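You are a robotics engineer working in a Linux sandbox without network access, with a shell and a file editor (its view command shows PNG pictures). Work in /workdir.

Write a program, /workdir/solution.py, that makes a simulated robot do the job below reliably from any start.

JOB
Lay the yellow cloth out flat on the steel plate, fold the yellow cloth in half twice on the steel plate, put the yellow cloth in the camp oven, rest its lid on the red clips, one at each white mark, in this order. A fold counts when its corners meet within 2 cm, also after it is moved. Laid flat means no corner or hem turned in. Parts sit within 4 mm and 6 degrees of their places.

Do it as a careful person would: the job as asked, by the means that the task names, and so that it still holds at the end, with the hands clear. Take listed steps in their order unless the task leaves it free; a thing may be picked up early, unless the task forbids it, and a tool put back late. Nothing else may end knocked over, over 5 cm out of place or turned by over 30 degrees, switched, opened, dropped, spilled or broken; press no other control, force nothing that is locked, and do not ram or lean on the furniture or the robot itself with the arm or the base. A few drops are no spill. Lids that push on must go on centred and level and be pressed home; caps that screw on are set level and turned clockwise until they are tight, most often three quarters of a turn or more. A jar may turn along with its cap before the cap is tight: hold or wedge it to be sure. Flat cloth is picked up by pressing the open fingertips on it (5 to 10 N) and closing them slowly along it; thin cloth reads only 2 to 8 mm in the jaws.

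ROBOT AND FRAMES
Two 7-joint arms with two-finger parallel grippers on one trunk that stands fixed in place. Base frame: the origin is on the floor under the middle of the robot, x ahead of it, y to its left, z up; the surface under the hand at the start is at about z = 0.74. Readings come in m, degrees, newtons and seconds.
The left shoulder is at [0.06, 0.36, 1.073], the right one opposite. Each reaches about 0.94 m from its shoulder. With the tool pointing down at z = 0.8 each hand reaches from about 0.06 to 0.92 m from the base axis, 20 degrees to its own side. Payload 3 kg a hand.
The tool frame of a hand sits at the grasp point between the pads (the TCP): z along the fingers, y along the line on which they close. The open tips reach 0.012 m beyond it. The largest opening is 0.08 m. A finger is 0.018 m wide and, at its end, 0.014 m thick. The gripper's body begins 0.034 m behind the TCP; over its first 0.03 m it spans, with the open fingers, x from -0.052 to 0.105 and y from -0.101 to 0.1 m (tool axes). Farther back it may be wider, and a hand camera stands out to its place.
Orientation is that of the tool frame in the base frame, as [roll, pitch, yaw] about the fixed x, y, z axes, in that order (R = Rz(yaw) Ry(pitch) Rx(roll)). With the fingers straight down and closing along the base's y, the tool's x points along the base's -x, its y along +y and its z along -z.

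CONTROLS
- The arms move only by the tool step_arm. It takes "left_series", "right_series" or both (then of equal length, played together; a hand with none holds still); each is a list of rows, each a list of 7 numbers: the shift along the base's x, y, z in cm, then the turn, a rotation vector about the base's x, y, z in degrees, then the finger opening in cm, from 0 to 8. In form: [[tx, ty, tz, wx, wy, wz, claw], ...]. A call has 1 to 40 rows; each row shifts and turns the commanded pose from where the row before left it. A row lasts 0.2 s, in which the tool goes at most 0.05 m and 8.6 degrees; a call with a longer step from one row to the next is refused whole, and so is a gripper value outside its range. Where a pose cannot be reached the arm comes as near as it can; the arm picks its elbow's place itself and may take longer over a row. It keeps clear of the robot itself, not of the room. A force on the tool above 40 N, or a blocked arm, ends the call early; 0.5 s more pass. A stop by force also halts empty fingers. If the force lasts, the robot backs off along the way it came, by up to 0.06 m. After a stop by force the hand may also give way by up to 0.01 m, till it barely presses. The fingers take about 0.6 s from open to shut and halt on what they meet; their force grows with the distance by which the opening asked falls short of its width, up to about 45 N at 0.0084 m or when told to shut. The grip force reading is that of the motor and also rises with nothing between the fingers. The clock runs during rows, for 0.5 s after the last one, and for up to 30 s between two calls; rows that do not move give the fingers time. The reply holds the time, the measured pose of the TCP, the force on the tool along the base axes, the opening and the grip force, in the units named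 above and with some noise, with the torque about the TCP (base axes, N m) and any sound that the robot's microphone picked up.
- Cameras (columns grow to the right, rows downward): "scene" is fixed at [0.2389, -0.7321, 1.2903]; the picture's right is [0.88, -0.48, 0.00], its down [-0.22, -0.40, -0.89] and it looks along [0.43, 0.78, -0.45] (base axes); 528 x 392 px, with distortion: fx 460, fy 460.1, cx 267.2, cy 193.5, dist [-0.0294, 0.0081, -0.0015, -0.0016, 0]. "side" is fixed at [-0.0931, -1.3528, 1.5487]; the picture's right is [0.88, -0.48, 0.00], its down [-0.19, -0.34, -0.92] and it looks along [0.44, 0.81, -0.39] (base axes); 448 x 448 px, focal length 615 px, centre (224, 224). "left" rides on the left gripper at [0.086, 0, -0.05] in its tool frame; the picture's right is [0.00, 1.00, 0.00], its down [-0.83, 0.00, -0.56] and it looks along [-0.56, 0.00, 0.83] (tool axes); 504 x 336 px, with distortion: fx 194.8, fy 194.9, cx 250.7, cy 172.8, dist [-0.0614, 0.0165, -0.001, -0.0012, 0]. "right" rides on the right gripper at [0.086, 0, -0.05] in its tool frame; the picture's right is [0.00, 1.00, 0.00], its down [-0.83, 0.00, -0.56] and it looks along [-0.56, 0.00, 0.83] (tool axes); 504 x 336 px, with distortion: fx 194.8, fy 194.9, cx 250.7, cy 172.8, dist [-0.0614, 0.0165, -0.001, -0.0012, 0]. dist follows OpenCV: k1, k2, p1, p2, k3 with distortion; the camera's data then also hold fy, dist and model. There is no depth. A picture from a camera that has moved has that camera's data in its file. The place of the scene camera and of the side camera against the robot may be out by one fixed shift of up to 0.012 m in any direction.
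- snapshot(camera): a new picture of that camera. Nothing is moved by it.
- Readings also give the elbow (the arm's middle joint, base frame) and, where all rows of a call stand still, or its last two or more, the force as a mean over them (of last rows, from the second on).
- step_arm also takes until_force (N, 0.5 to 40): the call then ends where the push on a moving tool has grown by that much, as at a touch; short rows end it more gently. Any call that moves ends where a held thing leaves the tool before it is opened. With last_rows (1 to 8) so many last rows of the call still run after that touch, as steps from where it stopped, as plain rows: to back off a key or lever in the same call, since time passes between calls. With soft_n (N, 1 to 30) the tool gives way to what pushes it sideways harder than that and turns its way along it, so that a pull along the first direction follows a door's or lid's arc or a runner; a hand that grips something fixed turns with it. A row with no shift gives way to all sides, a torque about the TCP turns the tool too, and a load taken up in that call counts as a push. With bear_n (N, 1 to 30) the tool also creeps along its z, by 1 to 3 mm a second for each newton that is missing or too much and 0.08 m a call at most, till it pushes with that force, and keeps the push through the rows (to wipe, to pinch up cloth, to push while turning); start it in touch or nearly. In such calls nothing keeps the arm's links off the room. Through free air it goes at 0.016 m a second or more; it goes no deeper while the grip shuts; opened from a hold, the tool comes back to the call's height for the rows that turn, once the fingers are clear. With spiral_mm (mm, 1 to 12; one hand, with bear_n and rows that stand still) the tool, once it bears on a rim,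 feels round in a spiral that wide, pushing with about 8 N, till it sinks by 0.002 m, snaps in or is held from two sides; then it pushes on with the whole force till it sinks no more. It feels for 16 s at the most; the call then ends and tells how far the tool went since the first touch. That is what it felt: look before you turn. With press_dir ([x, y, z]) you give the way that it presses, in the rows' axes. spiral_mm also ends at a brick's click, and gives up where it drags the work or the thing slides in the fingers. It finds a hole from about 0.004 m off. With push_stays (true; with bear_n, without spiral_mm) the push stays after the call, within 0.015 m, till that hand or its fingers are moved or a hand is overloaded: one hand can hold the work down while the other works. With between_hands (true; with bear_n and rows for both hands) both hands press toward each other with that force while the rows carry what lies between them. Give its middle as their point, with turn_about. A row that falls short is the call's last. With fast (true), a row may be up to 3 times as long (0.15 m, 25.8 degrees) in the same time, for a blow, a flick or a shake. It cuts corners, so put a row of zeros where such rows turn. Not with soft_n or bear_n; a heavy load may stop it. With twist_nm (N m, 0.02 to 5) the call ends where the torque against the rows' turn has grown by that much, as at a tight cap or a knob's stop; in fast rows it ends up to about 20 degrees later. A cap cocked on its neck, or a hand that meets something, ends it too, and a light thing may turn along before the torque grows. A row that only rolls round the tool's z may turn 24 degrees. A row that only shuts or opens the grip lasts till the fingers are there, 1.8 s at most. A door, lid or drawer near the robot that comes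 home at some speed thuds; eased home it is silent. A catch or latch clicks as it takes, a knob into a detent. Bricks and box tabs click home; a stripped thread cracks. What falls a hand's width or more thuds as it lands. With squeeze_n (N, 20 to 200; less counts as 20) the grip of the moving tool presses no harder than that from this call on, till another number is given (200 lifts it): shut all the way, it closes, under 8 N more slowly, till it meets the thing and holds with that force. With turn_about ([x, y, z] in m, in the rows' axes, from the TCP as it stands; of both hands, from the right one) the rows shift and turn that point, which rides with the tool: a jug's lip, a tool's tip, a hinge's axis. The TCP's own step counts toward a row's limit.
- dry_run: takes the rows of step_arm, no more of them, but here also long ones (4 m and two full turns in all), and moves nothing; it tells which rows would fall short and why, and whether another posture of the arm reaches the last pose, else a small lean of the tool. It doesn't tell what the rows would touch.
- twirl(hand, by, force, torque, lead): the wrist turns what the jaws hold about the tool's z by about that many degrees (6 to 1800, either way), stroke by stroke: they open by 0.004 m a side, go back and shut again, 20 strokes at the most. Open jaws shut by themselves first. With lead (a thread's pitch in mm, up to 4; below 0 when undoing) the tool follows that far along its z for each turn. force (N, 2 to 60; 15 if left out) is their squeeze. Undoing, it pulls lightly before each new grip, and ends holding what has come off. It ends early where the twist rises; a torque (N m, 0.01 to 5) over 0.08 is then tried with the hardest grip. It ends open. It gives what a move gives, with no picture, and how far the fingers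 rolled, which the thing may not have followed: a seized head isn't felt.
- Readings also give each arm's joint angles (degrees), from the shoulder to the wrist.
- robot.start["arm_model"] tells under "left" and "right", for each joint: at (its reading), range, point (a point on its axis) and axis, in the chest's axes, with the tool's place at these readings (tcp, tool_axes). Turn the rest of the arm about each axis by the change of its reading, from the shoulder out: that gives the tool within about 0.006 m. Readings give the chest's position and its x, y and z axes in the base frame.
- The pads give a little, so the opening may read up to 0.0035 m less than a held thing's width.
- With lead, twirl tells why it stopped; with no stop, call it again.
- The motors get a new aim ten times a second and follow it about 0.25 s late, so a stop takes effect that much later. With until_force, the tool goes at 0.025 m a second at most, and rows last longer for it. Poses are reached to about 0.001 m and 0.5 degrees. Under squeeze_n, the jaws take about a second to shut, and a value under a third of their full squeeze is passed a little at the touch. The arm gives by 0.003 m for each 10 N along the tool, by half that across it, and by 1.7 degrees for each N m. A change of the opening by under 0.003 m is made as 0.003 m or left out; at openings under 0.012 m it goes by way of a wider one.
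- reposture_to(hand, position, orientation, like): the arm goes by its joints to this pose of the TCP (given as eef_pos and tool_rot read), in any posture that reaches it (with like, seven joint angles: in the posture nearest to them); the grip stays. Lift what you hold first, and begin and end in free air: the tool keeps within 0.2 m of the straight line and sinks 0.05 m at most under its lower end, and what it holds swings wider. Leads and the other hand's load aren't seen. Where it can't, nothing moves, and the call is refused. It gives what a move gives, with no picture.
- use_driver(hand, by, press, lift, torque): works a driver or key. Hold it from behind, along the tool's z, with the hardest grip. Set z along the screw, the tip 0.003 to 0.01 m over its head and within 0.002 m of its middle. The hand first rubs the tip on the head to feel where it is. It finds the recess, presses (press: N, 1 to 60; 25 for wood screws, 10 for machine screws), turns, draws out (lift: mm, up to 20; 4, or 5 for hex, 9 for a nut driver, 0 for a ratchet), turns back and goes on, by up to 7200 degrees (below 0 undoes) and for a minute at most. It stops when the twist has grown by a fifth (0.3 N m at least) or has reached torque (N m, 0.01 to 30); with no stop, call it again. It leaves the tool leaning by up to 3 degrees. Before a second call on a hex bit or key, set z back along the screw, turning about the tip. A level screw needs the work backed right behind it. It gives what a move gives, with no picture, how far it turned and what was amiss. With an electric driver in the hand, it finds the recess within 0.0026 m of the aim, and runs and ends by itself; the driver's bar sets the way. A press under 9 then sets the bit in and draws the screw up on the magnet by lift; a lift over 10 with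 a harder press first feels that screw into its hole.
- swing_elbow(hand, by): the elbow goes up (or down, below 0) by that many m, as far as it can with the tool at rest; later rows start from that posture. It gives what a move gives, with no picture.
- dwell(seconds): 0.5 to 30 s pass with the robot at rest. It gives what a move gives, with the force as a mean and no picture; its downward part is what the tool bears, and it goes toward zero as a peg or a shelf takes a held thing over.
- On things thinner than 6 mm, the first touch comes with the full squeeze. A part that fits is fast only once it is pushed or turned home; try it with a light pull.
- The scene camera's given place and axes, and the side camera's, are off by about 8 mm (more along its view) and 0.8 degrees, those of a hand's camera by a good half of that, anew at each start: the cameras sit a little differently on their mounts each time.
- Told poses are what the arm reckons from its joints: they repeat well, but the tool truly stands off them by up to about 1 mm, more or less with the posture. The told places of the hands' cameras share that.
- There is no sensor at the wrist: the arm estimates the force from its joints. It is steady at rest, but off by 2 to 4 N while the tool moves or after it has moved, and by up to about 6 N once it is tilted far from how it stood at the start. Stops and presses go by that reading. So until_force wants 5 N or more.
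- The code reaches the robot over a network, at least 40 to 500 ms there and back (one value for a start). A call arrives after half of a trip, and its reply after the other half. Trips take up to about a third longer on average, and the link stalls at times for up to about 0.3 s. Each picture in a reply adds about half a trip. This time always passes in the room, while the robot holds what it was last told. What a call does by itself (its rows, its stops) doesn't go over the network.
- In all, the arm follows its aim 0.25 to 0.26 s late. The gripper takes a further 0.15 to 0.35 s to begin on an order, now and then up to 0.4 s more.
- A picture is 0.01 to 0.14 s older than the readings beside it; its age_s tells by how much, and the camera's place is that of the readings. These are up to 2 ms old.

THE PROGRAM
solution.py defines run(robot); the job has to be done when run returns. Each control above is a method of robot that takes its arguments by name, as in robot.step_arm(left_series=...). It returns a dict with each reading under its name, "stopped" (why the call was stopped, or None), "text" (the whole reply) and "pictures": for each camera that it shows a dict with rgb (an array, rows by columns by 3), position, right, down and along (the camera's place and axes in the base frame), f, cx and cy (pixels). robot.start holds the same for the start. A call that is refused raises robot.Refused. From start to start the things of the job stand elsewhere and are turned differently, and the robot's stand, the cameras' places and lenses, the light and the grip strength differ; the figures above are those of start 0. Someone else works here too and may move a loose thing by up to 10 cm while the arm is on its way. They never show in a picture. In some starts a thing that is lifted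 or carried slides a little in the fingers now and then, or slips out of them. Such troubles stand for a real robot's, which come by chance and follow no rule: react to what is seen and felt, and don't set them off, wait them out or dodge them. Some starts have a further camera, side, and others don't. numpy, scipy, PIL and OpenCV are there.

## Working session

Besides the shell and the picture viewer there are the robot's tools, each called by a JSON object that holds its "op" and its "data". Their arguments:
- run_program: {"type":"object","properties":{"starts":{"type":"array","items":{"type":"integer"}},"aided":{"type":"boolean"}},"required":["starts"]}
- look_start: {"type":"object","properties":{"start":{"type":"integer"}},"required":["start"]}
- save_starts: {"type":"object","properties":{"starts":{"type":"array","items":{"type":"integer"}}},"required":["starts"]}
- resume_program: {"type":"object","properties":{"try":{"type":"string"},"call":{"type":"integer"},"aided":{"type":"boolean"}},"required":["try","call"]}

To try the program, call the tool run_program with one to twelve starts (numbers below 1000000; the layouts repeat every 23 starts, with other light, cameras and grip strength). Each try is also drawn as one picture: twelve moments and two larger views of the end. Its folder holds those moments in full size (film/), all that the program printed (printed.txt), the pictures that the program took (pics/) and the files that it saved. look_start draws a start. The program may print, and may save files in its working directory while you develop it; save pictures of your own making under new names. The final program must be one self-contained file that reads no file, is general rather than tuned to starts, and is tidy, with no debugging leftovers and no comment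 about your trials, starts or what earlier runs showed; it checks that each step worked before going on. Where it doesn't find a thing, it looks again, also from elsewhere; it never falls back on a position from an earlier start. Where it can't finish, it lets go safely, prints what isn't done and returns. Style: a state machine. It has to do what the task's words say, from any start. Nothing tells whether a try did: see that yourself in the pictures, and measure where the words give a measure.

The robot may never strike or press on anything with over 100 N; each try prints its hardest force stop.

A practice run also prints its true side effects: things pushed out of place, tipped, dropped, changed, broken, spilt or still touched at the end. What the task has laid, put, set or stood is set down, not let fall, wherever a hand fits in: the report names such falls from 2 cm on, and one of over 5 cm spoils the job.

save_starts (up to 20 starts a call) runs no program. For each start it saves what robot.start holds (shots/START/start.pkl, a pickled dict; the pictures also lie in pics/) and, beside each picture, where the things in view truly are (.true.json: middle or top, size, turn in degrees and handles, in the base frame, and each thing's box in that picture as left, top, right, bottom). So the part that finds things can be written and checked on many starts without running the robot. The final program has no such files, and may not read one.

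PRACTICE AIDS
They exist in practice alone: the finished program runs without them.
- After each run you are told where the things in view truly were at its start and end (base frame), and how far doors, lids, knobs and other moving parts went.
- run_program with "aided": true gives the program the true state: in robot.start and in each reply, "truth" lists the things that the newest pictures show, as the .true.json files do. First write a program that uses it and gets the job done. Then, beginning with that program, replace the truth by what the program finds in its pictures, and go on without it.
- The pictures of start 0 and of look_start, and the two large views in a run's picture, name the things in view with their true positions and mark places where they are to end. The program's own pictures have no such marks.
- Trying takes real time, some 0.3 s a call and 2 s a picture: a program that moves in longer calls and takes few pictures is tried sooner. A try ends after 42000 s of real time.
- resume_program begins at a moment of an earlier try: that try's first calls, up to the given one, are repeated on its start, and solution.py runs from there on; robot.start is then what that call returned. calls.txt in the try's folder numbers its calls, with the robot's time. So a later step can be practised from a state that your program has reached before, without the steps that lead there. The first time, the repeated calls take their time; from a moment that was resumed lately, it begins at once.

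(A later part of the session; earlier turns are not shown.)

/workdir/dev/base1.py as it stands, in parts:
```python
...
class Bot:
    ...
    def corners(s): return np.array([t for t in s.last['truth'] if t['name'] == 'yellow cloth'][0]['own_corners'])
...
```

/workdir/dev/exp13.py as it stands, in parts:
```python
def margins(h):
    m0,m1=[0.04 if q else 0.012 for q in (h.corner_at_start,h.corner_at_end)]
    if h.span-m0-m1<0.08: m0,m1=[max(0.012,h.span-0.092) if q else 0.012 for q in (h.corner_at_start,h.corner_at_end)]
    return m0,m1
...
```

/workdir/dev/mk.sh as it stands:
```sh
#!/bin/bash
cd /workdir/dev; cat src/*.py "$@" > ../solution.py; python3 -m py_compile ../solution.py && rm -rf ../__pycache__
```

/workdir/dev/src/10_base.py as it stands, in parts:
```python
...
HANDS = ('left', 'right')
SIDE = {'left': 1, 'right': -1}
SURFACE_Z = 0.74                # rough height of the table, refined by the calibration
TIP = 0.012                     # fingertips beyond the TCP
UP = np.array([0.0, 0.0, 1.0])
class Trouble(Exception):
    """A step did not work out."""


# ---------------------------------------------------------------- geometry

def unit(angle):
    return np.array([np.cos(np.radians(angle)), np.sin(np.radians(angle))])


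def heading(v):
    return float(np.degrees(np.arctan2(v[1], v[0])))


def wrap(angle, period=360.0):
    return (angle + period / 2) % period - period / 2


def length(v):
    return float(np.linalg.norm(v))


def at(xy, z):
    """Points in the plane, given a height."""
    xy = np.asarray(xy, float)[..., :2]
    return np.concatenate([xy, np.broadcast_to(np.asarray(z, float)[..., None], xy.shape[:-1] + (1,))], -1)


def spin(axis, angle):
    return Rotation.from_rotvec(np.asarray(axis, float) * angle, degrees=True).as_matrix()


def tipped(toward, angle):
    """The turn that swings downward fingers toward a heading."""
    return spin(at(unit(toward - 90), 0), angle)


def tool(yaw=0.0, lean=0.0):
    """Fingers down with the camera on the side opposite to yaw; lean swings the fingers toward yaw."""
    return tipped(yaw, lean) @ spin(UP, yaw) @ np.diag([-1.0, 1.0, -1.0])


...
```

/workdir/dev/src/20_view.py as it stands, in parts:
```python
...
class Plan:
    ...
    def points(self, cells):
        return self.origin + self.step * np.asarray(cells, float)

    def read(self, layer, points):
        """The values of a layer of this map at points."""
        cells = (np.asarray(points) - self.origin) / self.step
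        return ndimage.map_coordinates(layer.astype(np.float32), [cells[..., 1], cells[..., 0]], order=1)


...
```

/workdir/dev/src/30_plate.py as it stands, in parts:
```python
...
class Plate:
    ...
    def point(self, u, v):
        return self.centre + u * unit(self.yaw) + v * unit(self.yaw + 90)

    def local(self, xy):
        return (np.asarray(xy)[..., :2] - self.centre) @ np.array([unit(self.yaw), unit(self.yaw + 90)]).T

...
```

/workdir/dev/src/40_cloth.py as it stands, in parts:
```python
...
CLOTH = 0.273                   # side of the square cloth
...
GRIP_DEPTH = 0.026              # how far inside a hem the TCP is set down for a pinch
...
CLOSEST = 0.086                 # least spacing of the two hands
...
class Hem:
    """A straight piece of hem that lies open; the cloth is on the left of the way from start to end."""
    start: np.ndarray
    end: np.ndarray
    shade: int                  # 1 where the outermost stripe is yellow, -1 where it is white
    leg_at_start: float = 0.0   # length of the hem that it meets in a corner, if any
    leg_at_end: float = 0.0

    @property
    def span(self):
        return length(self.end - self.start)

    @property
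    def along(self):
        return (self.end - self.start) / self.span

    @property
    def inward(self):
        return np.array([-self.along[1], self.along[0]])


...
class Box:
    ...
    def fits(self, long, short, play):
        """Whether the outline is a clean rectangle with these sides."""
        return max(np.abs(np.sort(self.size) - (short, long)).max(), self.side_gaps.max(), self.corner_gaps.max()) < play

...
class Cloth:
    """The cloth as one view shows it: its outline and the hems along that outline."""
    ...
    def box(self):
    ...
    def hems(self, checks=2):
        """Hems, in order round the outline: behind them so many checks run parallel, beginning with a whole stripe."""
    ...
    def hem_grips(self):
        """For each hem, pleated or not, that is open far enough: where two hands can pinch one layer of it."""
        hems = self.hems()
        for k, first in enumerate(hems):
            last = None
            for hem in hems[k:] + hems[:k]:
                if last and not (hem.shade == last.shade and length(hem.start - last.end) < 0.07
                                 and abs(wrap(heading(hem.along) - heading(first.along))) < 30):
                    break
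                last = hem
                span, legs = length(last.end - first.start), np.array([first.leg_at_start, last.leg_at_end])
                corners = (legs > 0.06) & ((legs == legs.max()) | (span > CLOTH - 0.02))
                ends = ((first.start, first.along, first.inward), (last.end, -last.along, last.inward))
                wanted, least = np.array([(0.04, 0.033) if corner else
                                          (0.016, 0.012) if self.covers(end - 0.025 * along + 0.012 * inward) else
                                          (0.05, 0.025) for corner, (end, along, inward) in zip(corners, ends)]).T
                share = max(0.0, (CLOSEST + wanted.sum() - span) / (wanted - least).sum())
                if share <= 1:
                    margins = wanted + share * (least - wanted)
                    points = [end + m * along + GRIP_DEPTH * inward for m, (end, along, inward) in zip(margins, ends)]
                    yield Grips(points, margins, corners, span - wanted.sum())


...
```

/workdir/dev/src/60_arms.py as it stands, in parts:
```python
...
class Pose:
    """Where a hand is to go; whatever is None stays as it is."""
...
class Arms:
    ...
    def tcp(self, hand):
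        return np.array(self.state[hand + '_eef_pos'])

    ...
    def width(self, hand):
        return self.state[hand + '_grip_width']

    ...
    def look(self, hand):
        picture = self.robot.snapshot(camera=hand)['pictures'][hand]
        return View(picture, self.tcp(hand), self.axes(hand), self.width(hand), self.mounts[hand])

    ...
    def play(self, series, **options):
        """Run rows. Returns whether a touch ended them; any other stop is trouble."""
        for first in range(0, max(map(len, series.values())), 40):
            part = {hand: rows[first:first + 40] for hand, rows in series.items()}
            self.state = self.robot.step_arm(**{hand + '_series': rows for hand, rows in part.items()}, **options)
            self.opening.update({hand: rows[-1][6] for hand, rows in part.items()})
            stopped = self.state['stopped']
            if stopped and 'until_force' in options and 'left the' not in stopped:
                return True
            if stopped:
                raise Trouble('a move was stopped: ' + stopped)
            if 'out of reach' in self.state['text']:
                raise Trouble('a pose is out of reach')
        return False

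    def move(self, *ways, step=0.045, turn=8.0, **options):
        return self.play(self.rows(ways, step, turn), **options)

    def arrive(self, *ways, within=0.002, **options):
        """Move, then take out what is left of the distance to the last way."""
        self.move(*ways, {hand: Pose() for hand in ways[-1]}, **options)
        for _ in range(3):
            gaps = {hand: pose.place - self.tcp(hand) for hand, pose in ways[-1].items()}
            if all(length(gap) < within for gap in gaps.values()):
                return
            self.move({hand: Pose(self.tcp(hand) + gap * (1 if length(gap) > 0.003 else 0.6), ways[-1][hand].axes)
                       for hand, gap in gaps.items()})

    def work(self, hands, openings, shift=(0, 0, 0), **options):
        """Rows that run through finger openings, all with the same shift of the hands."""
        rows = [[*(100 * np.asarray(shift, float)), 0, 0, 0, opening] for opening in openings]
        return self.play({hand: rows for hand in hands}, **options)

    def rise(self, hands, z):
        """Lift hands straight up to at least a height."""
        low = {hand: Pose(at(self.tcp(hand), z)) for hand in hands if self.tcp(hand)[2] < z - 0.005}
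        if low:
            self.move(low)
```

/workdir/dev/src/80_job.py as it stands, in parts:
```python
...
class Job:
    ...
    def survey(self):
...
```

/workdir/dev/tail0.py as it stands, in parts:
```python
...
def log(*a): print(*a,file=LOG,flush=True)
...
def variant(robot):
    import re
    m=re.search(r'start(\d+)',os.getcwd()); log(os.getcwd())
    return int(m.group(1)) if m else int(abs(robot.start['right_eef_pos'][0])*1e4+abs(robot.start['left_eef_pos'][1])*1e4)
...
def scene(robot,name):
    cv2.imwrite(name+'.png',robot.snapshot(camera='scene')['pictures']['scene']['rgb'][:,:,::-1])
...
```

View /tmp/c.png

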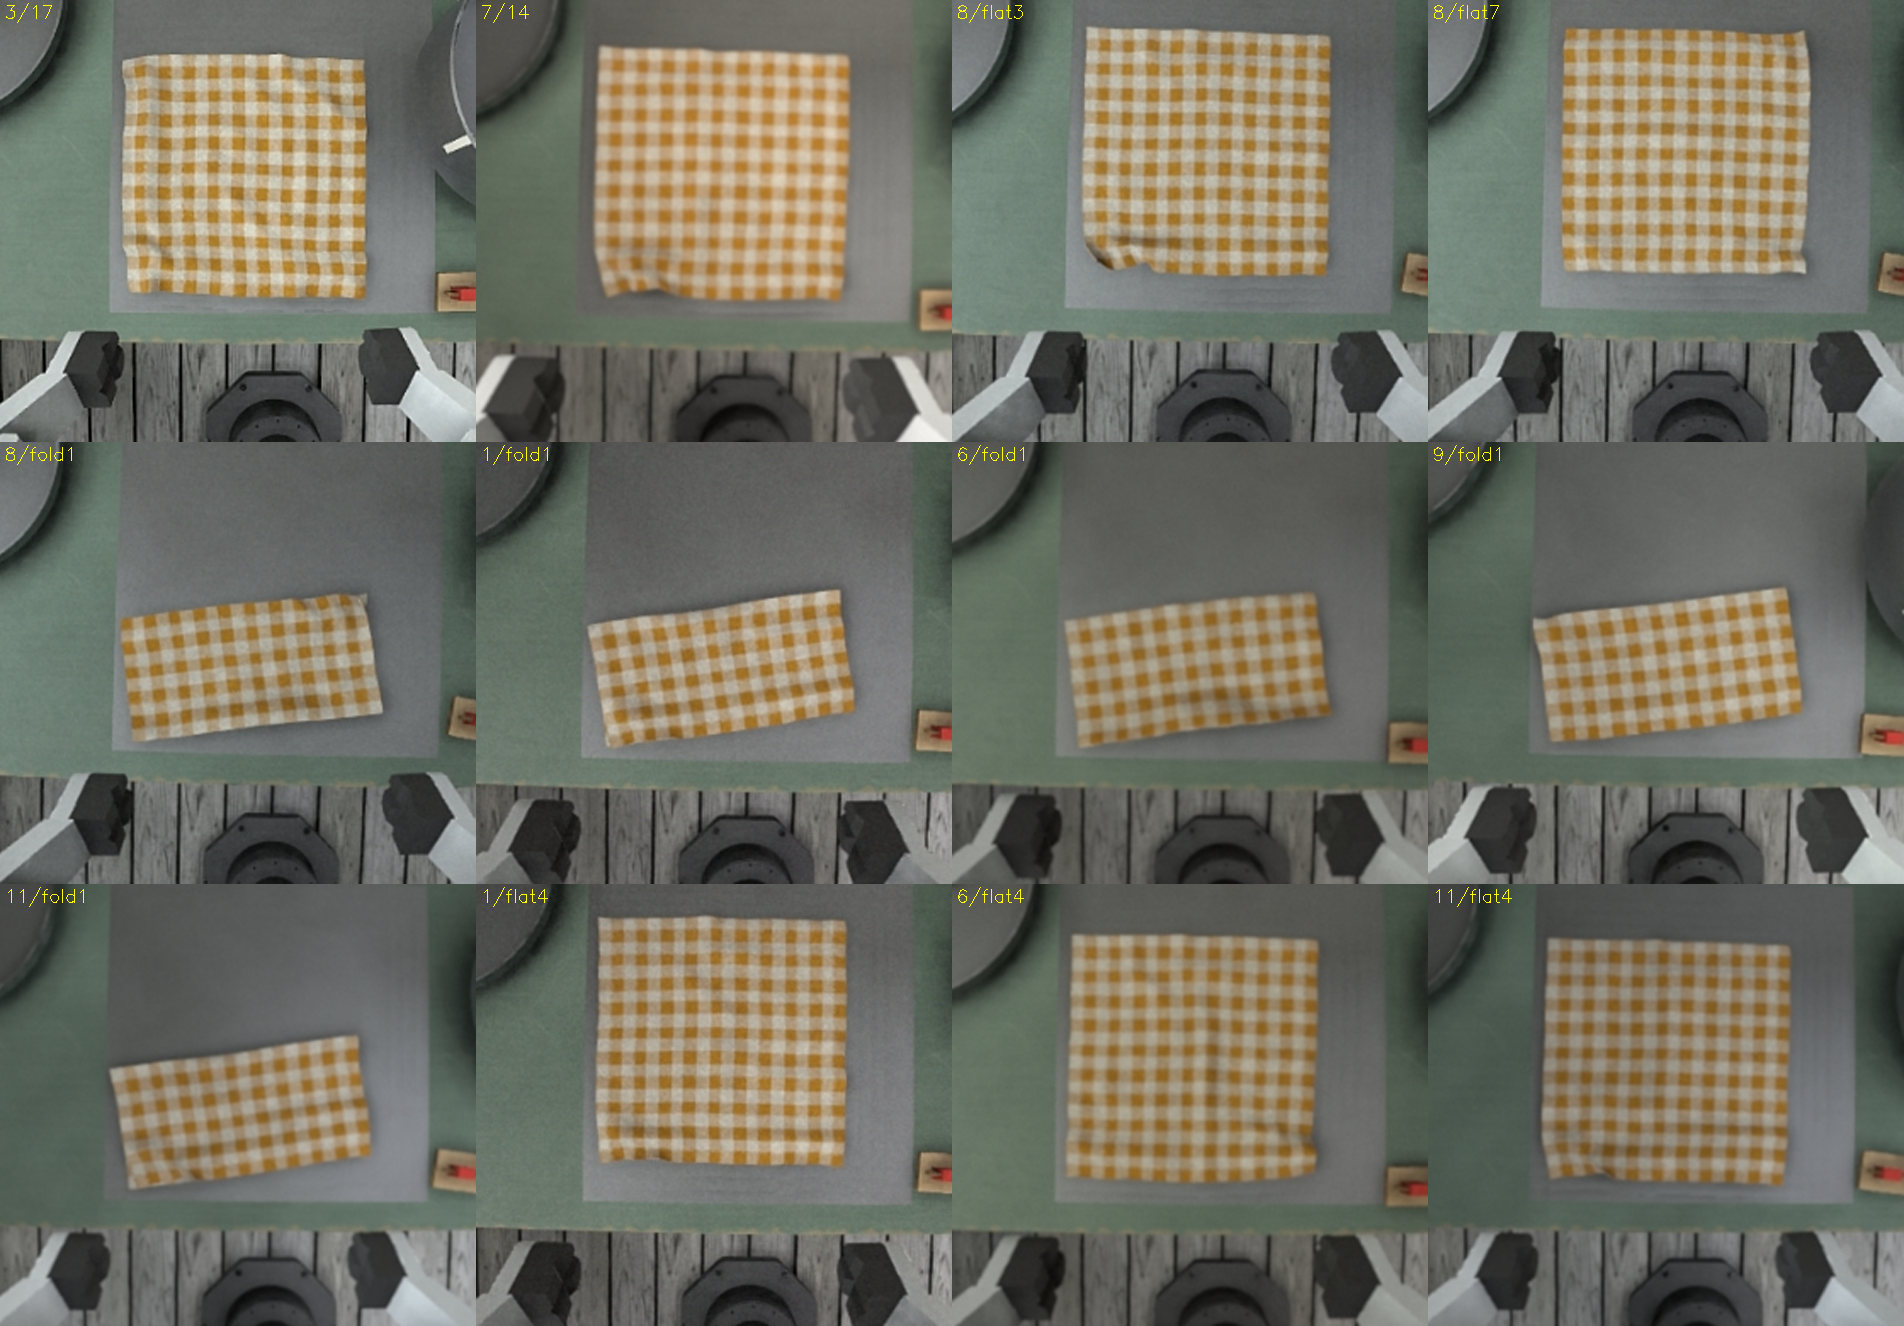

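```bash
cd /workdir/dev; python3 - <<'E'
p='src/40_cloth.py'; s=open(p).read()
s=s.replace("(0.05, 0.025) for","(0.032, 0.025) for")
s=s.replace('''    @property
    def middle(self):
        return (self.points[0] + self.points[1]) / 2
''','''    @property
    def middle(self):
        return (self.points[0] + self.points[1]) / 2

    def overhang(self, spacing):
        """How far the middle of the whole hem lies to the left of the middle between the hands."""
        hidden = CLOTH - spacing - self.margins.sum()
        return (self.margins[0] - self.margins[1] + hidden * (int(self.corners[1]) - int(self.corners[0]))) / 2
''')
open(p,'w').write(s)
p='src/10_base.py'; s=open(p).read()
s=s.replace("SURFACE_Z = 0.74 ","SHOULDER = {hand: np.array([0.06, 0.36 * SIDE[hand]]) for hand in HANDS}\nSURFACE_Z = 0.74 ")
open(p,'w').write(s)
E
cat > src/70_laundry.py <<'E'
# ---------------------------------------------------------------- handling the cloth

NARROW = 0.15                   # closer together than this, both hands turn their cameras outward


class Laundry:
    """What the hands do to the cloth. Places are given in the plate's axes u and v."""

    def __init__(self, arms, plate):
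        self.arms, self.plate = arms, plate
        self.outward = False    # whether the right hand's camera points away from the left hand

    def spot(self, u, v, height):
        return at(self.plate.point(u, v), self.plate.z + height)

    def aside(self, hand, axes=None):
        return Pose(self.spot(-0.2, 0.03 + 0.27 * SIDE[hand], 0.25), axes)

    def pair(self, middle, spacing, yaw=0.0, pitch=0.0, roll=0.0, opening=None):
        """Both hands side by side across the heading yaw, their fingers closing along it; roll lowers the left one."""
        swing = tipped(yaw, pitch) @ tipped(yaw - 90, roll)
        across = swing @ at(unit(yaw + 90), 0) * spacing / 2
        lean = np.interp(spacing, *(((0.09, 0.15), (20, 10)) if self.outward else ((0.15, 0.18), (15, 10))))
        right = tool(yaw + 90, lean) if self.outward else tool(yaw - 90, -lean)
        return {'left': Pose(middle + across, swing @ tool(yaw - 90, lean), opening),
                'right': Pose(middle - across, swing @ right, opening)}

    def see(self, around=None):
        """Look down on the cloth, by default on the plate."""
        around = self.plate.point(-0.02, 0.04) if around is None else around
        self.arms.rise(HANDS, self.plate.z + 0.1)
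        self.arms.move({'right': self.aside('right'), 'left': Pose(at(self.arms.tcp('left'), self.plate.z + 0.14))})
        self.arms.travel({'left': Pose(at(around - [0.125, 0], self.plate.z + 0.275), tool(-179, -34), 8)})
        self.arms.move({'left': Pose()}, {'left': Pose()})
        return Cloth(self.arms.look('left'), around, 0.28, self.plate)

    def approach(self, hand, pose):
        """Bring one hand to just over a pose, with the other one out of its way."""
        other = HANDS[hand == 'left']
        self.arms.move({other: self.aside(other)})
        self.arms.travel({hand: Pose(at(pose.place, self.plate.z + 0.14), pose.axes, pose.opening)})
        self.arms.arrive({hand: Pose(at(pose.place, self.plate.z + 0.045), pose.axes)})

    def approach_pair(self, middle, spacing, yaw, opening):
        """Bring both hands to just over a pair of points; sharp angles are taken only low down, where the arms clear each other."""
        def way(height, spacing, yaw):
            return self.pair(at(middle, self.plate.z + height), spacing, yaw, opening=opening)

        mild = max(yaw, -45)
        start = way(0.22, spacing, mild)
        for hand, pose in start.items():
            pose.place = self.spot(-0.12, 0.02 + 0.17 * SIDE[hand], 0.22)
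        self.arms.travel(start)
        self.arms.move(way(0.15, spacing + 0.04, mild), way(0.13, spacing, mild), way(0.11, spacing, yaw))
        self.arms.arrive(way(0.045, spacing, yaw))

    def press(self, hands, force):
        self.arms.move({hand: Pose(at(self.arms.tcp(hand), self.plate.z + 0.018)) for hand in hands}, step=0.02)
        self.arms.work(hands, [self.arms.opening[hands[0]]] * 4, bear_n=force)

    def pinch(self, hands, drift=None):
        """Press open fingers on the cloth and close them; with drift, the finger on that side stays where it is."""
        self.press(hands, 7)
        openings = np.arange(self.arms.opening[hands[0]] - 0.5, -0.1, -0.5)
        self.arms.work(hands, openings, (0, 0, 0) if drift is None else at(drift * 0.0025, 0), bear_n=7)
        self.arms.work(hands, [0] * 2, bear_n=7)
        self.check_hold(hands)

    def check_hold(self, hands):
        if any(self.arms.width(hand) < 0.0008 for hand in hands):
            raise Trouble('the cloth is not in the fingers')

    def let_go(self, hands, shift):
        self.arms.work(hands, [1, 2, 3, 4, 5, 5], shift)

    def slide(self, grip, goal, turn, yaw=-15):
        """Press the left hand's open fingers on the cloth at grip, carry that point to goal and turn it."""
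        self.approach('left', Pose(grip, tool(yaw - turn / 2), 8))
        self.press(('left',), 6)
        self.arms.move({'left': Pose(at(goal, self.arms.tcp('left')[2]), tool(yaw + turn / 2))}, step=0.008, turn=4, bear_n=6)

    def hang_by_one(self, place, inward, lane):
        """Pick the cloth up at one point and draw it onto the plate over the table's edge."""
        arms, edge = self.arms, self.plate.brink
        yaw = -63 + wrap(heading(inward) + 90 + 63, 180)
        side = np.sign(unit(yaw - 90) @ inward)
        axes = tool(self.plate.yaw - 90 * side)
        self.approach('left', Pose(place, tool(yaw), 4))
        self.pinch(('left',), inward)
        v = self.plate.local(place)[1]
        arms.move({'left': Pose(at(arms.tcp('left'), self.plate.z + 0.16))},
                  {'left': Pose(self.spot(edge + 0.05, 0.85 * v, 0.34))},
                  {'left': Pose(self.spot(edge - 0.08, (v + lane) / 2, 0.34), axes)},
                  {'left': Pose(self.spot(edge - 0.08, lane, 0.26))}, step=0.04)
        self.check_hold(('left',))
        arms.move(*[{'left': Pose(self.spot(edge + u, lane, height))} for u, height in ((-0.05, 0.16), (0.05, 0.1), (0.23, 0.05))],
                  {'left': Pose(self.spot(edge + 0.31, lane, 0.035), tipped(self.plate.yaw, 15) @ axes)}, step=0.035)
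        self.let_go(('left',), (0, 0, 0.003))

    def can_take(self, grips):
        """Whether both hands get at these grips while staying over the plate."""
        yaw = wrap(grips.yaw - self.plate.yaw)
        outward = grips.spacing < NARROW or yaw < -8
        u, v = self.plate.local(grips.points[1] + (0.12 if outward else 0.04) * unit(grips.yaw - 90))
        room = v > (-0.17 if u < -0.13 else -0.125) and self.plate.local(grips.points[1])[0] < -0.03
        on_table = min(self.plate.local(point)[0] for point in grips.points) > self.plate.brink + 0.035
        return room and on_table and -65 < yaw < (5 if outward else 25)

    def take_hem(self, grips):
        """Pinch a hem with both hands, lift it and pull it taut; returns the hands' spacing."""
        arms = self.arms
        self.outward = grips.spacing < NARROW or wrap(grips.yaw - self.plate.yaw) < -8
        self.approach_pair(grips.middle, grips.spacing, grips.yaw, 4)
        self.pinch(HANDS, unit(grips.yaw))
        middle = (arms.tcp('left') + arms.tcp('right')) / 2
        spacing = grips.spacing + 0.002
        high = self.spot(-0.14, 0.04, 0.22)
        arms.move(self.pair(at(middle, self.plate.z + 0.08), spacing, grips.yaw), self.pair(high, spacing, self.plate.yaw), step=0.03)
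        widest = CLOTH - np.maximum(grips.margins, 0.035).sum()
        if widest > spacing + 0.005:
            arms.move(self.pair(high, widest, self.plate.yaw), step=0.002, until_force=5)
            spacing = length(arms.tcp('left') - arms.tcp('right')) - 0.003
        self.check_hold(HANDS)
        return spacing

    def lane(self, overhang, spacing):
        """The v along which to carry a hem, so that the cloth lands on the plate and the right hand has room."""
        return max(0.02 - overhang, spacing / 2 - (0.005 if self.outward else 0.09))

    def draw_over_edge(self, spacing, overhang):
        """Hang the cloth beyond the table's edge and draw it onto the plate; its far hem comes to lie nearest."""
        def way(u, height, pitch=0, roll=0, yaw=0):
            return self.pair(self.spot(self.plate.brink + u, v, height), spacing, self.plate.yaw + yaw, pitch, roll)

        v, roll = self.lane(overhang, spacing), np.clip(VAR['roll'] * overhang, -15, 15)
        self.arms.move(way(0.05, 0.28, 0, roll), way(-0.05, 0.29, 0, roll), way(-0.06, 0.18, 0, roll), step=0.04)
        self.check_hold(HANDS)
        self.arms.move(way(0.01, 0.13, 0, roll), way(0.14, 0.08, 5, roll / 2), way(0.21, 0.05, 15, 0, -4),
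                       way(0.25, 0.034, 25, 0, -8), step=0.03)
        self.let_go(HANDS, (0, 0, 0.002))

    def lay_out(self, spacing, overhang):
        """Lift the cloth by its hem over the far side of the plate and lay it down toward the robot."""
        def way(u, height, pitch=0):
            return self.pair(self.spot(u, v, height), spacing, self.plate.yaw, pitch)

        arms, v = self.arms, self.lane(overhang, spacing)
        arms.move(way(-0.04, 0.25, 15), way(0.04, 0.275, 35), way(0.085, 0.27, 45), step=0.04)
        arms.move(way(0.1, 0.26, 50), step=0.007)
        arms.work(HANDS, [0] * 3)
        self.check_hold(HANDS)
        arms.move(way(0.095, 0.245, 50), way(0.035, 0.21, 35), step=0.02)
        arms.move(way(-0.045, 0.13, 15), way(-0.115, 0.06), way(-0.142, 0.04), way(-0.145, 0.019), step=0.03)
        arms.work(HANDS, [0] * 2, bear_n=3)
        arms.work(HANDS, np.arange(0.7, 4.8, 0.5), at(-0.0027 * unit(self.plate.yaw), 0), bear_n=3)

    def fold(self, box, across, spacing, goal, yaw):
        """Pinch two points of the line that halves the cloth and lift it, so that its halves hang side by side.

        Then draw them onto the plate over the table's edge, toward the heading yaw, till they lie round goal.
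        """
        def way(ahead, height, pitch=0):
            return self.pair(at(goal + ahead * unit(yaw), self.plate.z + height), spacing, yaw, pitch)

        arms = self.arms
        self.outward = spacing < NARROW
        self.approach_pair(box.centre, spacing, across, 3.5)
        self.pinch(HANDS)
        arms.move(self.pair(at(box.centre, self.plate.z + 0.11), spacing, across),
                  self.pair(at(box.centre, self.plate.z + 0.145), spacing, max(across, -65)), step=0.02)
        edge = (self.plate.brink - self.plate.local(goal)[0]) / np.cos(np.radians(yaw - self.plate.yaw))
        arms.move(way(0, 0.17), way(edge - 0.055, 0.165), way(edge - 0.055, 0.06), step=0.025)
        self.check_hold(HANDS)
        arms.move(way(edge + 0.03, 0.05), way(0.03, 0.04, 5), way(0.052, 0.026, 5), step=0.02)
        arms.work(HANDS, [1, 2, 3, 3])
        arms.move(way(0.095, 0.028, 15), step=0.012)


VAR = dict(roll=0)
E
python3 - <<'E'
p='/workdir/dev/src/60_arms.py'; s=open(p).read()
s=s.replace('''    def arrive(self''','''    def travel(self, way):
        """Go through free air to poses; each hand turns high up and at an easy distance from its shoulder."""
        def easy(hand, place):
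            arm = place[:2] - SHOULDER[hand]
            return at(SHOULDER[hand] + unit(heading(arm)) * np.clip(length(arm), 0.56, 0.7), max(place[2], SURFACE_Z + 0.24))

        self.rise(way, SURFACE_Z + 0.12)
        stations = {hand: Pose(easy(hand, pose.place), pose.axes, pose.opening) for hand, pose in way.items()}
        self.move({hand: Pose(easy(hand, self.tcp(hand))) for hand in way})
        try:
            self.move(stations)
        except Unreachable:
            for hand, pose in stations.items():
                angles = Rotation.from_matrix(pose.axes).as_euler('xyz', degrees=True)
                self.state = self.robot.reposture_to(hand=hand, position=pose.place.tolist(), orientation=angles.tolist())
        self.move(way)

    def arrive(self''')
s=s.replace("raise Trouble('a pose is out of reach')","raise Unreachable('a pose is out of reach')")
open(p,'w').write(s)
p='/workdir/dev/src/10_base.py'; s=open(p).read()
s=s.replace('''    """A step did not work out."""
''','''    """A step did not work out."""


class Unreachable(Trouble):
    """An arm fell short of a pose."""
''')
open(p,'w').write(s)
E
cat > exp18.py <<'E'
def one(L,hems,d,lane):
    h=max(hems,key=lambda h:h.span+0.2*(h.leg_at_start+h.leg_at_end>0)+max(h.leg_at_start,h.leg_at_end)*0.5)
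    p=h.start+d*h.along if h.leg_at_start else h.end-d*h.along if h.leg_at_end else (h.start+h.end)/2
    L.hang_by_one(p+GRIP_DEPTH*h.inward,h.inward,lane)
def best(L,c):
    def score(g):
        yaw=abs(wrap(g.yaw-L.plate.yaw+20))
        return g.worth+0.06*L.can_take(g)-0.0002*yaw-0.002*max(0,yaw-125)
    return max(c.hem_grips(),key=score,default=None)
def flatten(job,out,rounds=9):
    L=job.laundry; pl=job.plate; last=''; home=pl.point(-0.012,0.03)
    for n in range(rounds):
        try:
            TAG[0]='flat%d'%n; c=L.see(); g=best(L,c); b=c.box(); out.append('%.2f/%.0f'%(c.area/CLOTH**2,1000*g.worth if g else 0)); log(g,b)
            flat=b.fits(CLOTH,CLOTH,0.0125); turn=wrap(pl.yaw-b.yaw,90)
            if flat and length(b.centre-home)<0.02 and abs(turn)<5: return b
            if n==rounds-1: break
            if n==0 and VAR['unroll'] and g is not None and g.worth<0.16:
                tail=c.outline[np.argmin(c.outline[:,0])]; grip=tail+0.11*unit(heading(c.centre-tail))
                L.slide(grip,pl.point(pl.local(grip)[0]-0.01,-0.02),0,0); out.append('unroll'); continue
            if flat or (last=='lay' and c.area>0.85*CLOTH**2):
                goal=home if flat else pl.point(max(-0.012,pl.local(b.centre)[0]+0.045),0.03)
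                lead=0.025*(goal-b.centre)/length(goal-b.centre)
                L.slide(b.centre+lead,goal+spin(UP,turn)[:2,:2]@lead,turn); last='smooth'; out.append(last); continue
            if g is not None and not L.can_take(g):
                yaw=wrap(g.yaw-pl.yaw); turn=(np.clip(yaw,-45,-5) if g.spacing<NARROW else -45 if yaw<-60 else np.clip(yaw,0,8))-yaw
                goal=pl.point(-0.125,0.0 if g.spacing>NARROW and yaw>-8 else 0.06)+spin(UP,turn)[:2,:2]@(c.centre-g.middle)
                u,v=pl.local(goal)
                L.slide(c.centre,pl.point(u,np.clip(v,0,0.06)),turn); out.append('s%.0f'%turn); continue
            if g is None:
                one(L,c.hems(1),0.04,0.065); last='one'; out.append('one'); continue
            sp=L.take_hem(g); 
            if sp>0.155 or (last=='draw' and sp>0.125): L.lay_out(sp,g.overhang(sp)); last='lay'
            else: L.draw_over_edge(sp,g.overhang(sp)); last='draw'
            out.append(last+'%.0f'%(sp*1000))
        except Trouble:
            log(traceback.format_exc()); out.append('TR')
            try: job.arms.work(HANDS,[2,4,5,5])
            except Trouble: pass
def true(job,name): return [t for t in job.arms.truth if t['name']==name][0]
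def errs(job,n):
    try: T=np.array(true(job,'yellow cloth')['own_corners'])
    except IndexError: return '?'
    D=np.sort(np.linalg.norm(T[:,None]-T[None],axis=2),1)
    return '[%s]'%' '.join('%.0f'%(1000*d) for d in (np.unique(D[:,1]) if n==1 else [D.max()]))
def folds(job,b,out):
    L=job.laundry; pl=job.plate; arms=job.arms
    L.fold(b,b.yaw,0.2,pl.point(-0.09,0.03),pl.yaw+8)
    TAG[0]='fold1'; b=L.see().box(); log(b); out.append('F1'+errs(job,1))
    L.fold(b,b.yaw-90,CLOSEST,pl.point(-0.1,0.055),pl.yaw-3)
    TAG[0]='fold2'; b=L.see().box(); log(b); out.append('F2'+errs(job,2))
    return b
def carry(job,b,oven,out):
    L=job.laundry; pl=job.plate; arms=job.arms
    n=unit(b.yaw); edge=b.centre+n*b.size[0]/2
    L.approach('right',Pose(edge-0.014*n,tool(b.yaw,22),4)); L.pinch(('right',)); out.append('w%.1f'%(arms.width('right')*1000))
    az=heading(oven-[0.06,-0.36])
    def way(a,z,pitch): return {'right':Pose(at(oven+a*unit(az),z),tool(az,pitch))}
    arms.move({'right':Pose(at(arms.tcp('right')-[0.04,0,0],0.9))},step=0.02)
    arms.move({'right':Pose(at(pl.point(-0.08,-0.05),0.99),tool(0,10))},way(0,0.99,20),way(0.07,0.93,30),step=0.03)
    arms.work(('right',),[0]*3); scene(arms.robot,'hang')
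    arms.move(way(0.07,0.895,30),way(0.03,0.86,25),way(-0.035,0.82,10),way(-0.07,0.806,0),step=0.015)
    arms.work(('right',),[1,2,3,4,4])
    arms.rise(('right',),0.95)
    arms.move({'right':Pose(at(oven-[0.11,0],0.99),tool(179,-30),8)},{'right':Pose()})
    TAG[0]='oven'; arms.look('right'); out.append('OV'+errs(job,2))
def run(robot):
    k=variant(robot); job=Job(robot); arms=job.arms
    VAR.update(roll=200,unroll=k%2)
    oven=np.array([t for t in robot.start['truth'] if t['name']=='camp oven'][0]['centre'][:2])
    where=job.survey(); L=job.laundry; pl=job.plate
    TAG[0]='heap'; c=L.see(where); out=[]
    try:
        one(L,c.hems(1),0.04,0.13 if VAR['unroll'] else 0.065)
        b=flatten(job,out)
        if b: carry(job,folds(job,b,out),oven,out)
    except Exception: log(traceback.format_exc()); out.append('ERR')
    print(*out)
E
./mk.sh tail0.py exp18.py
```

```text
(no output)
```

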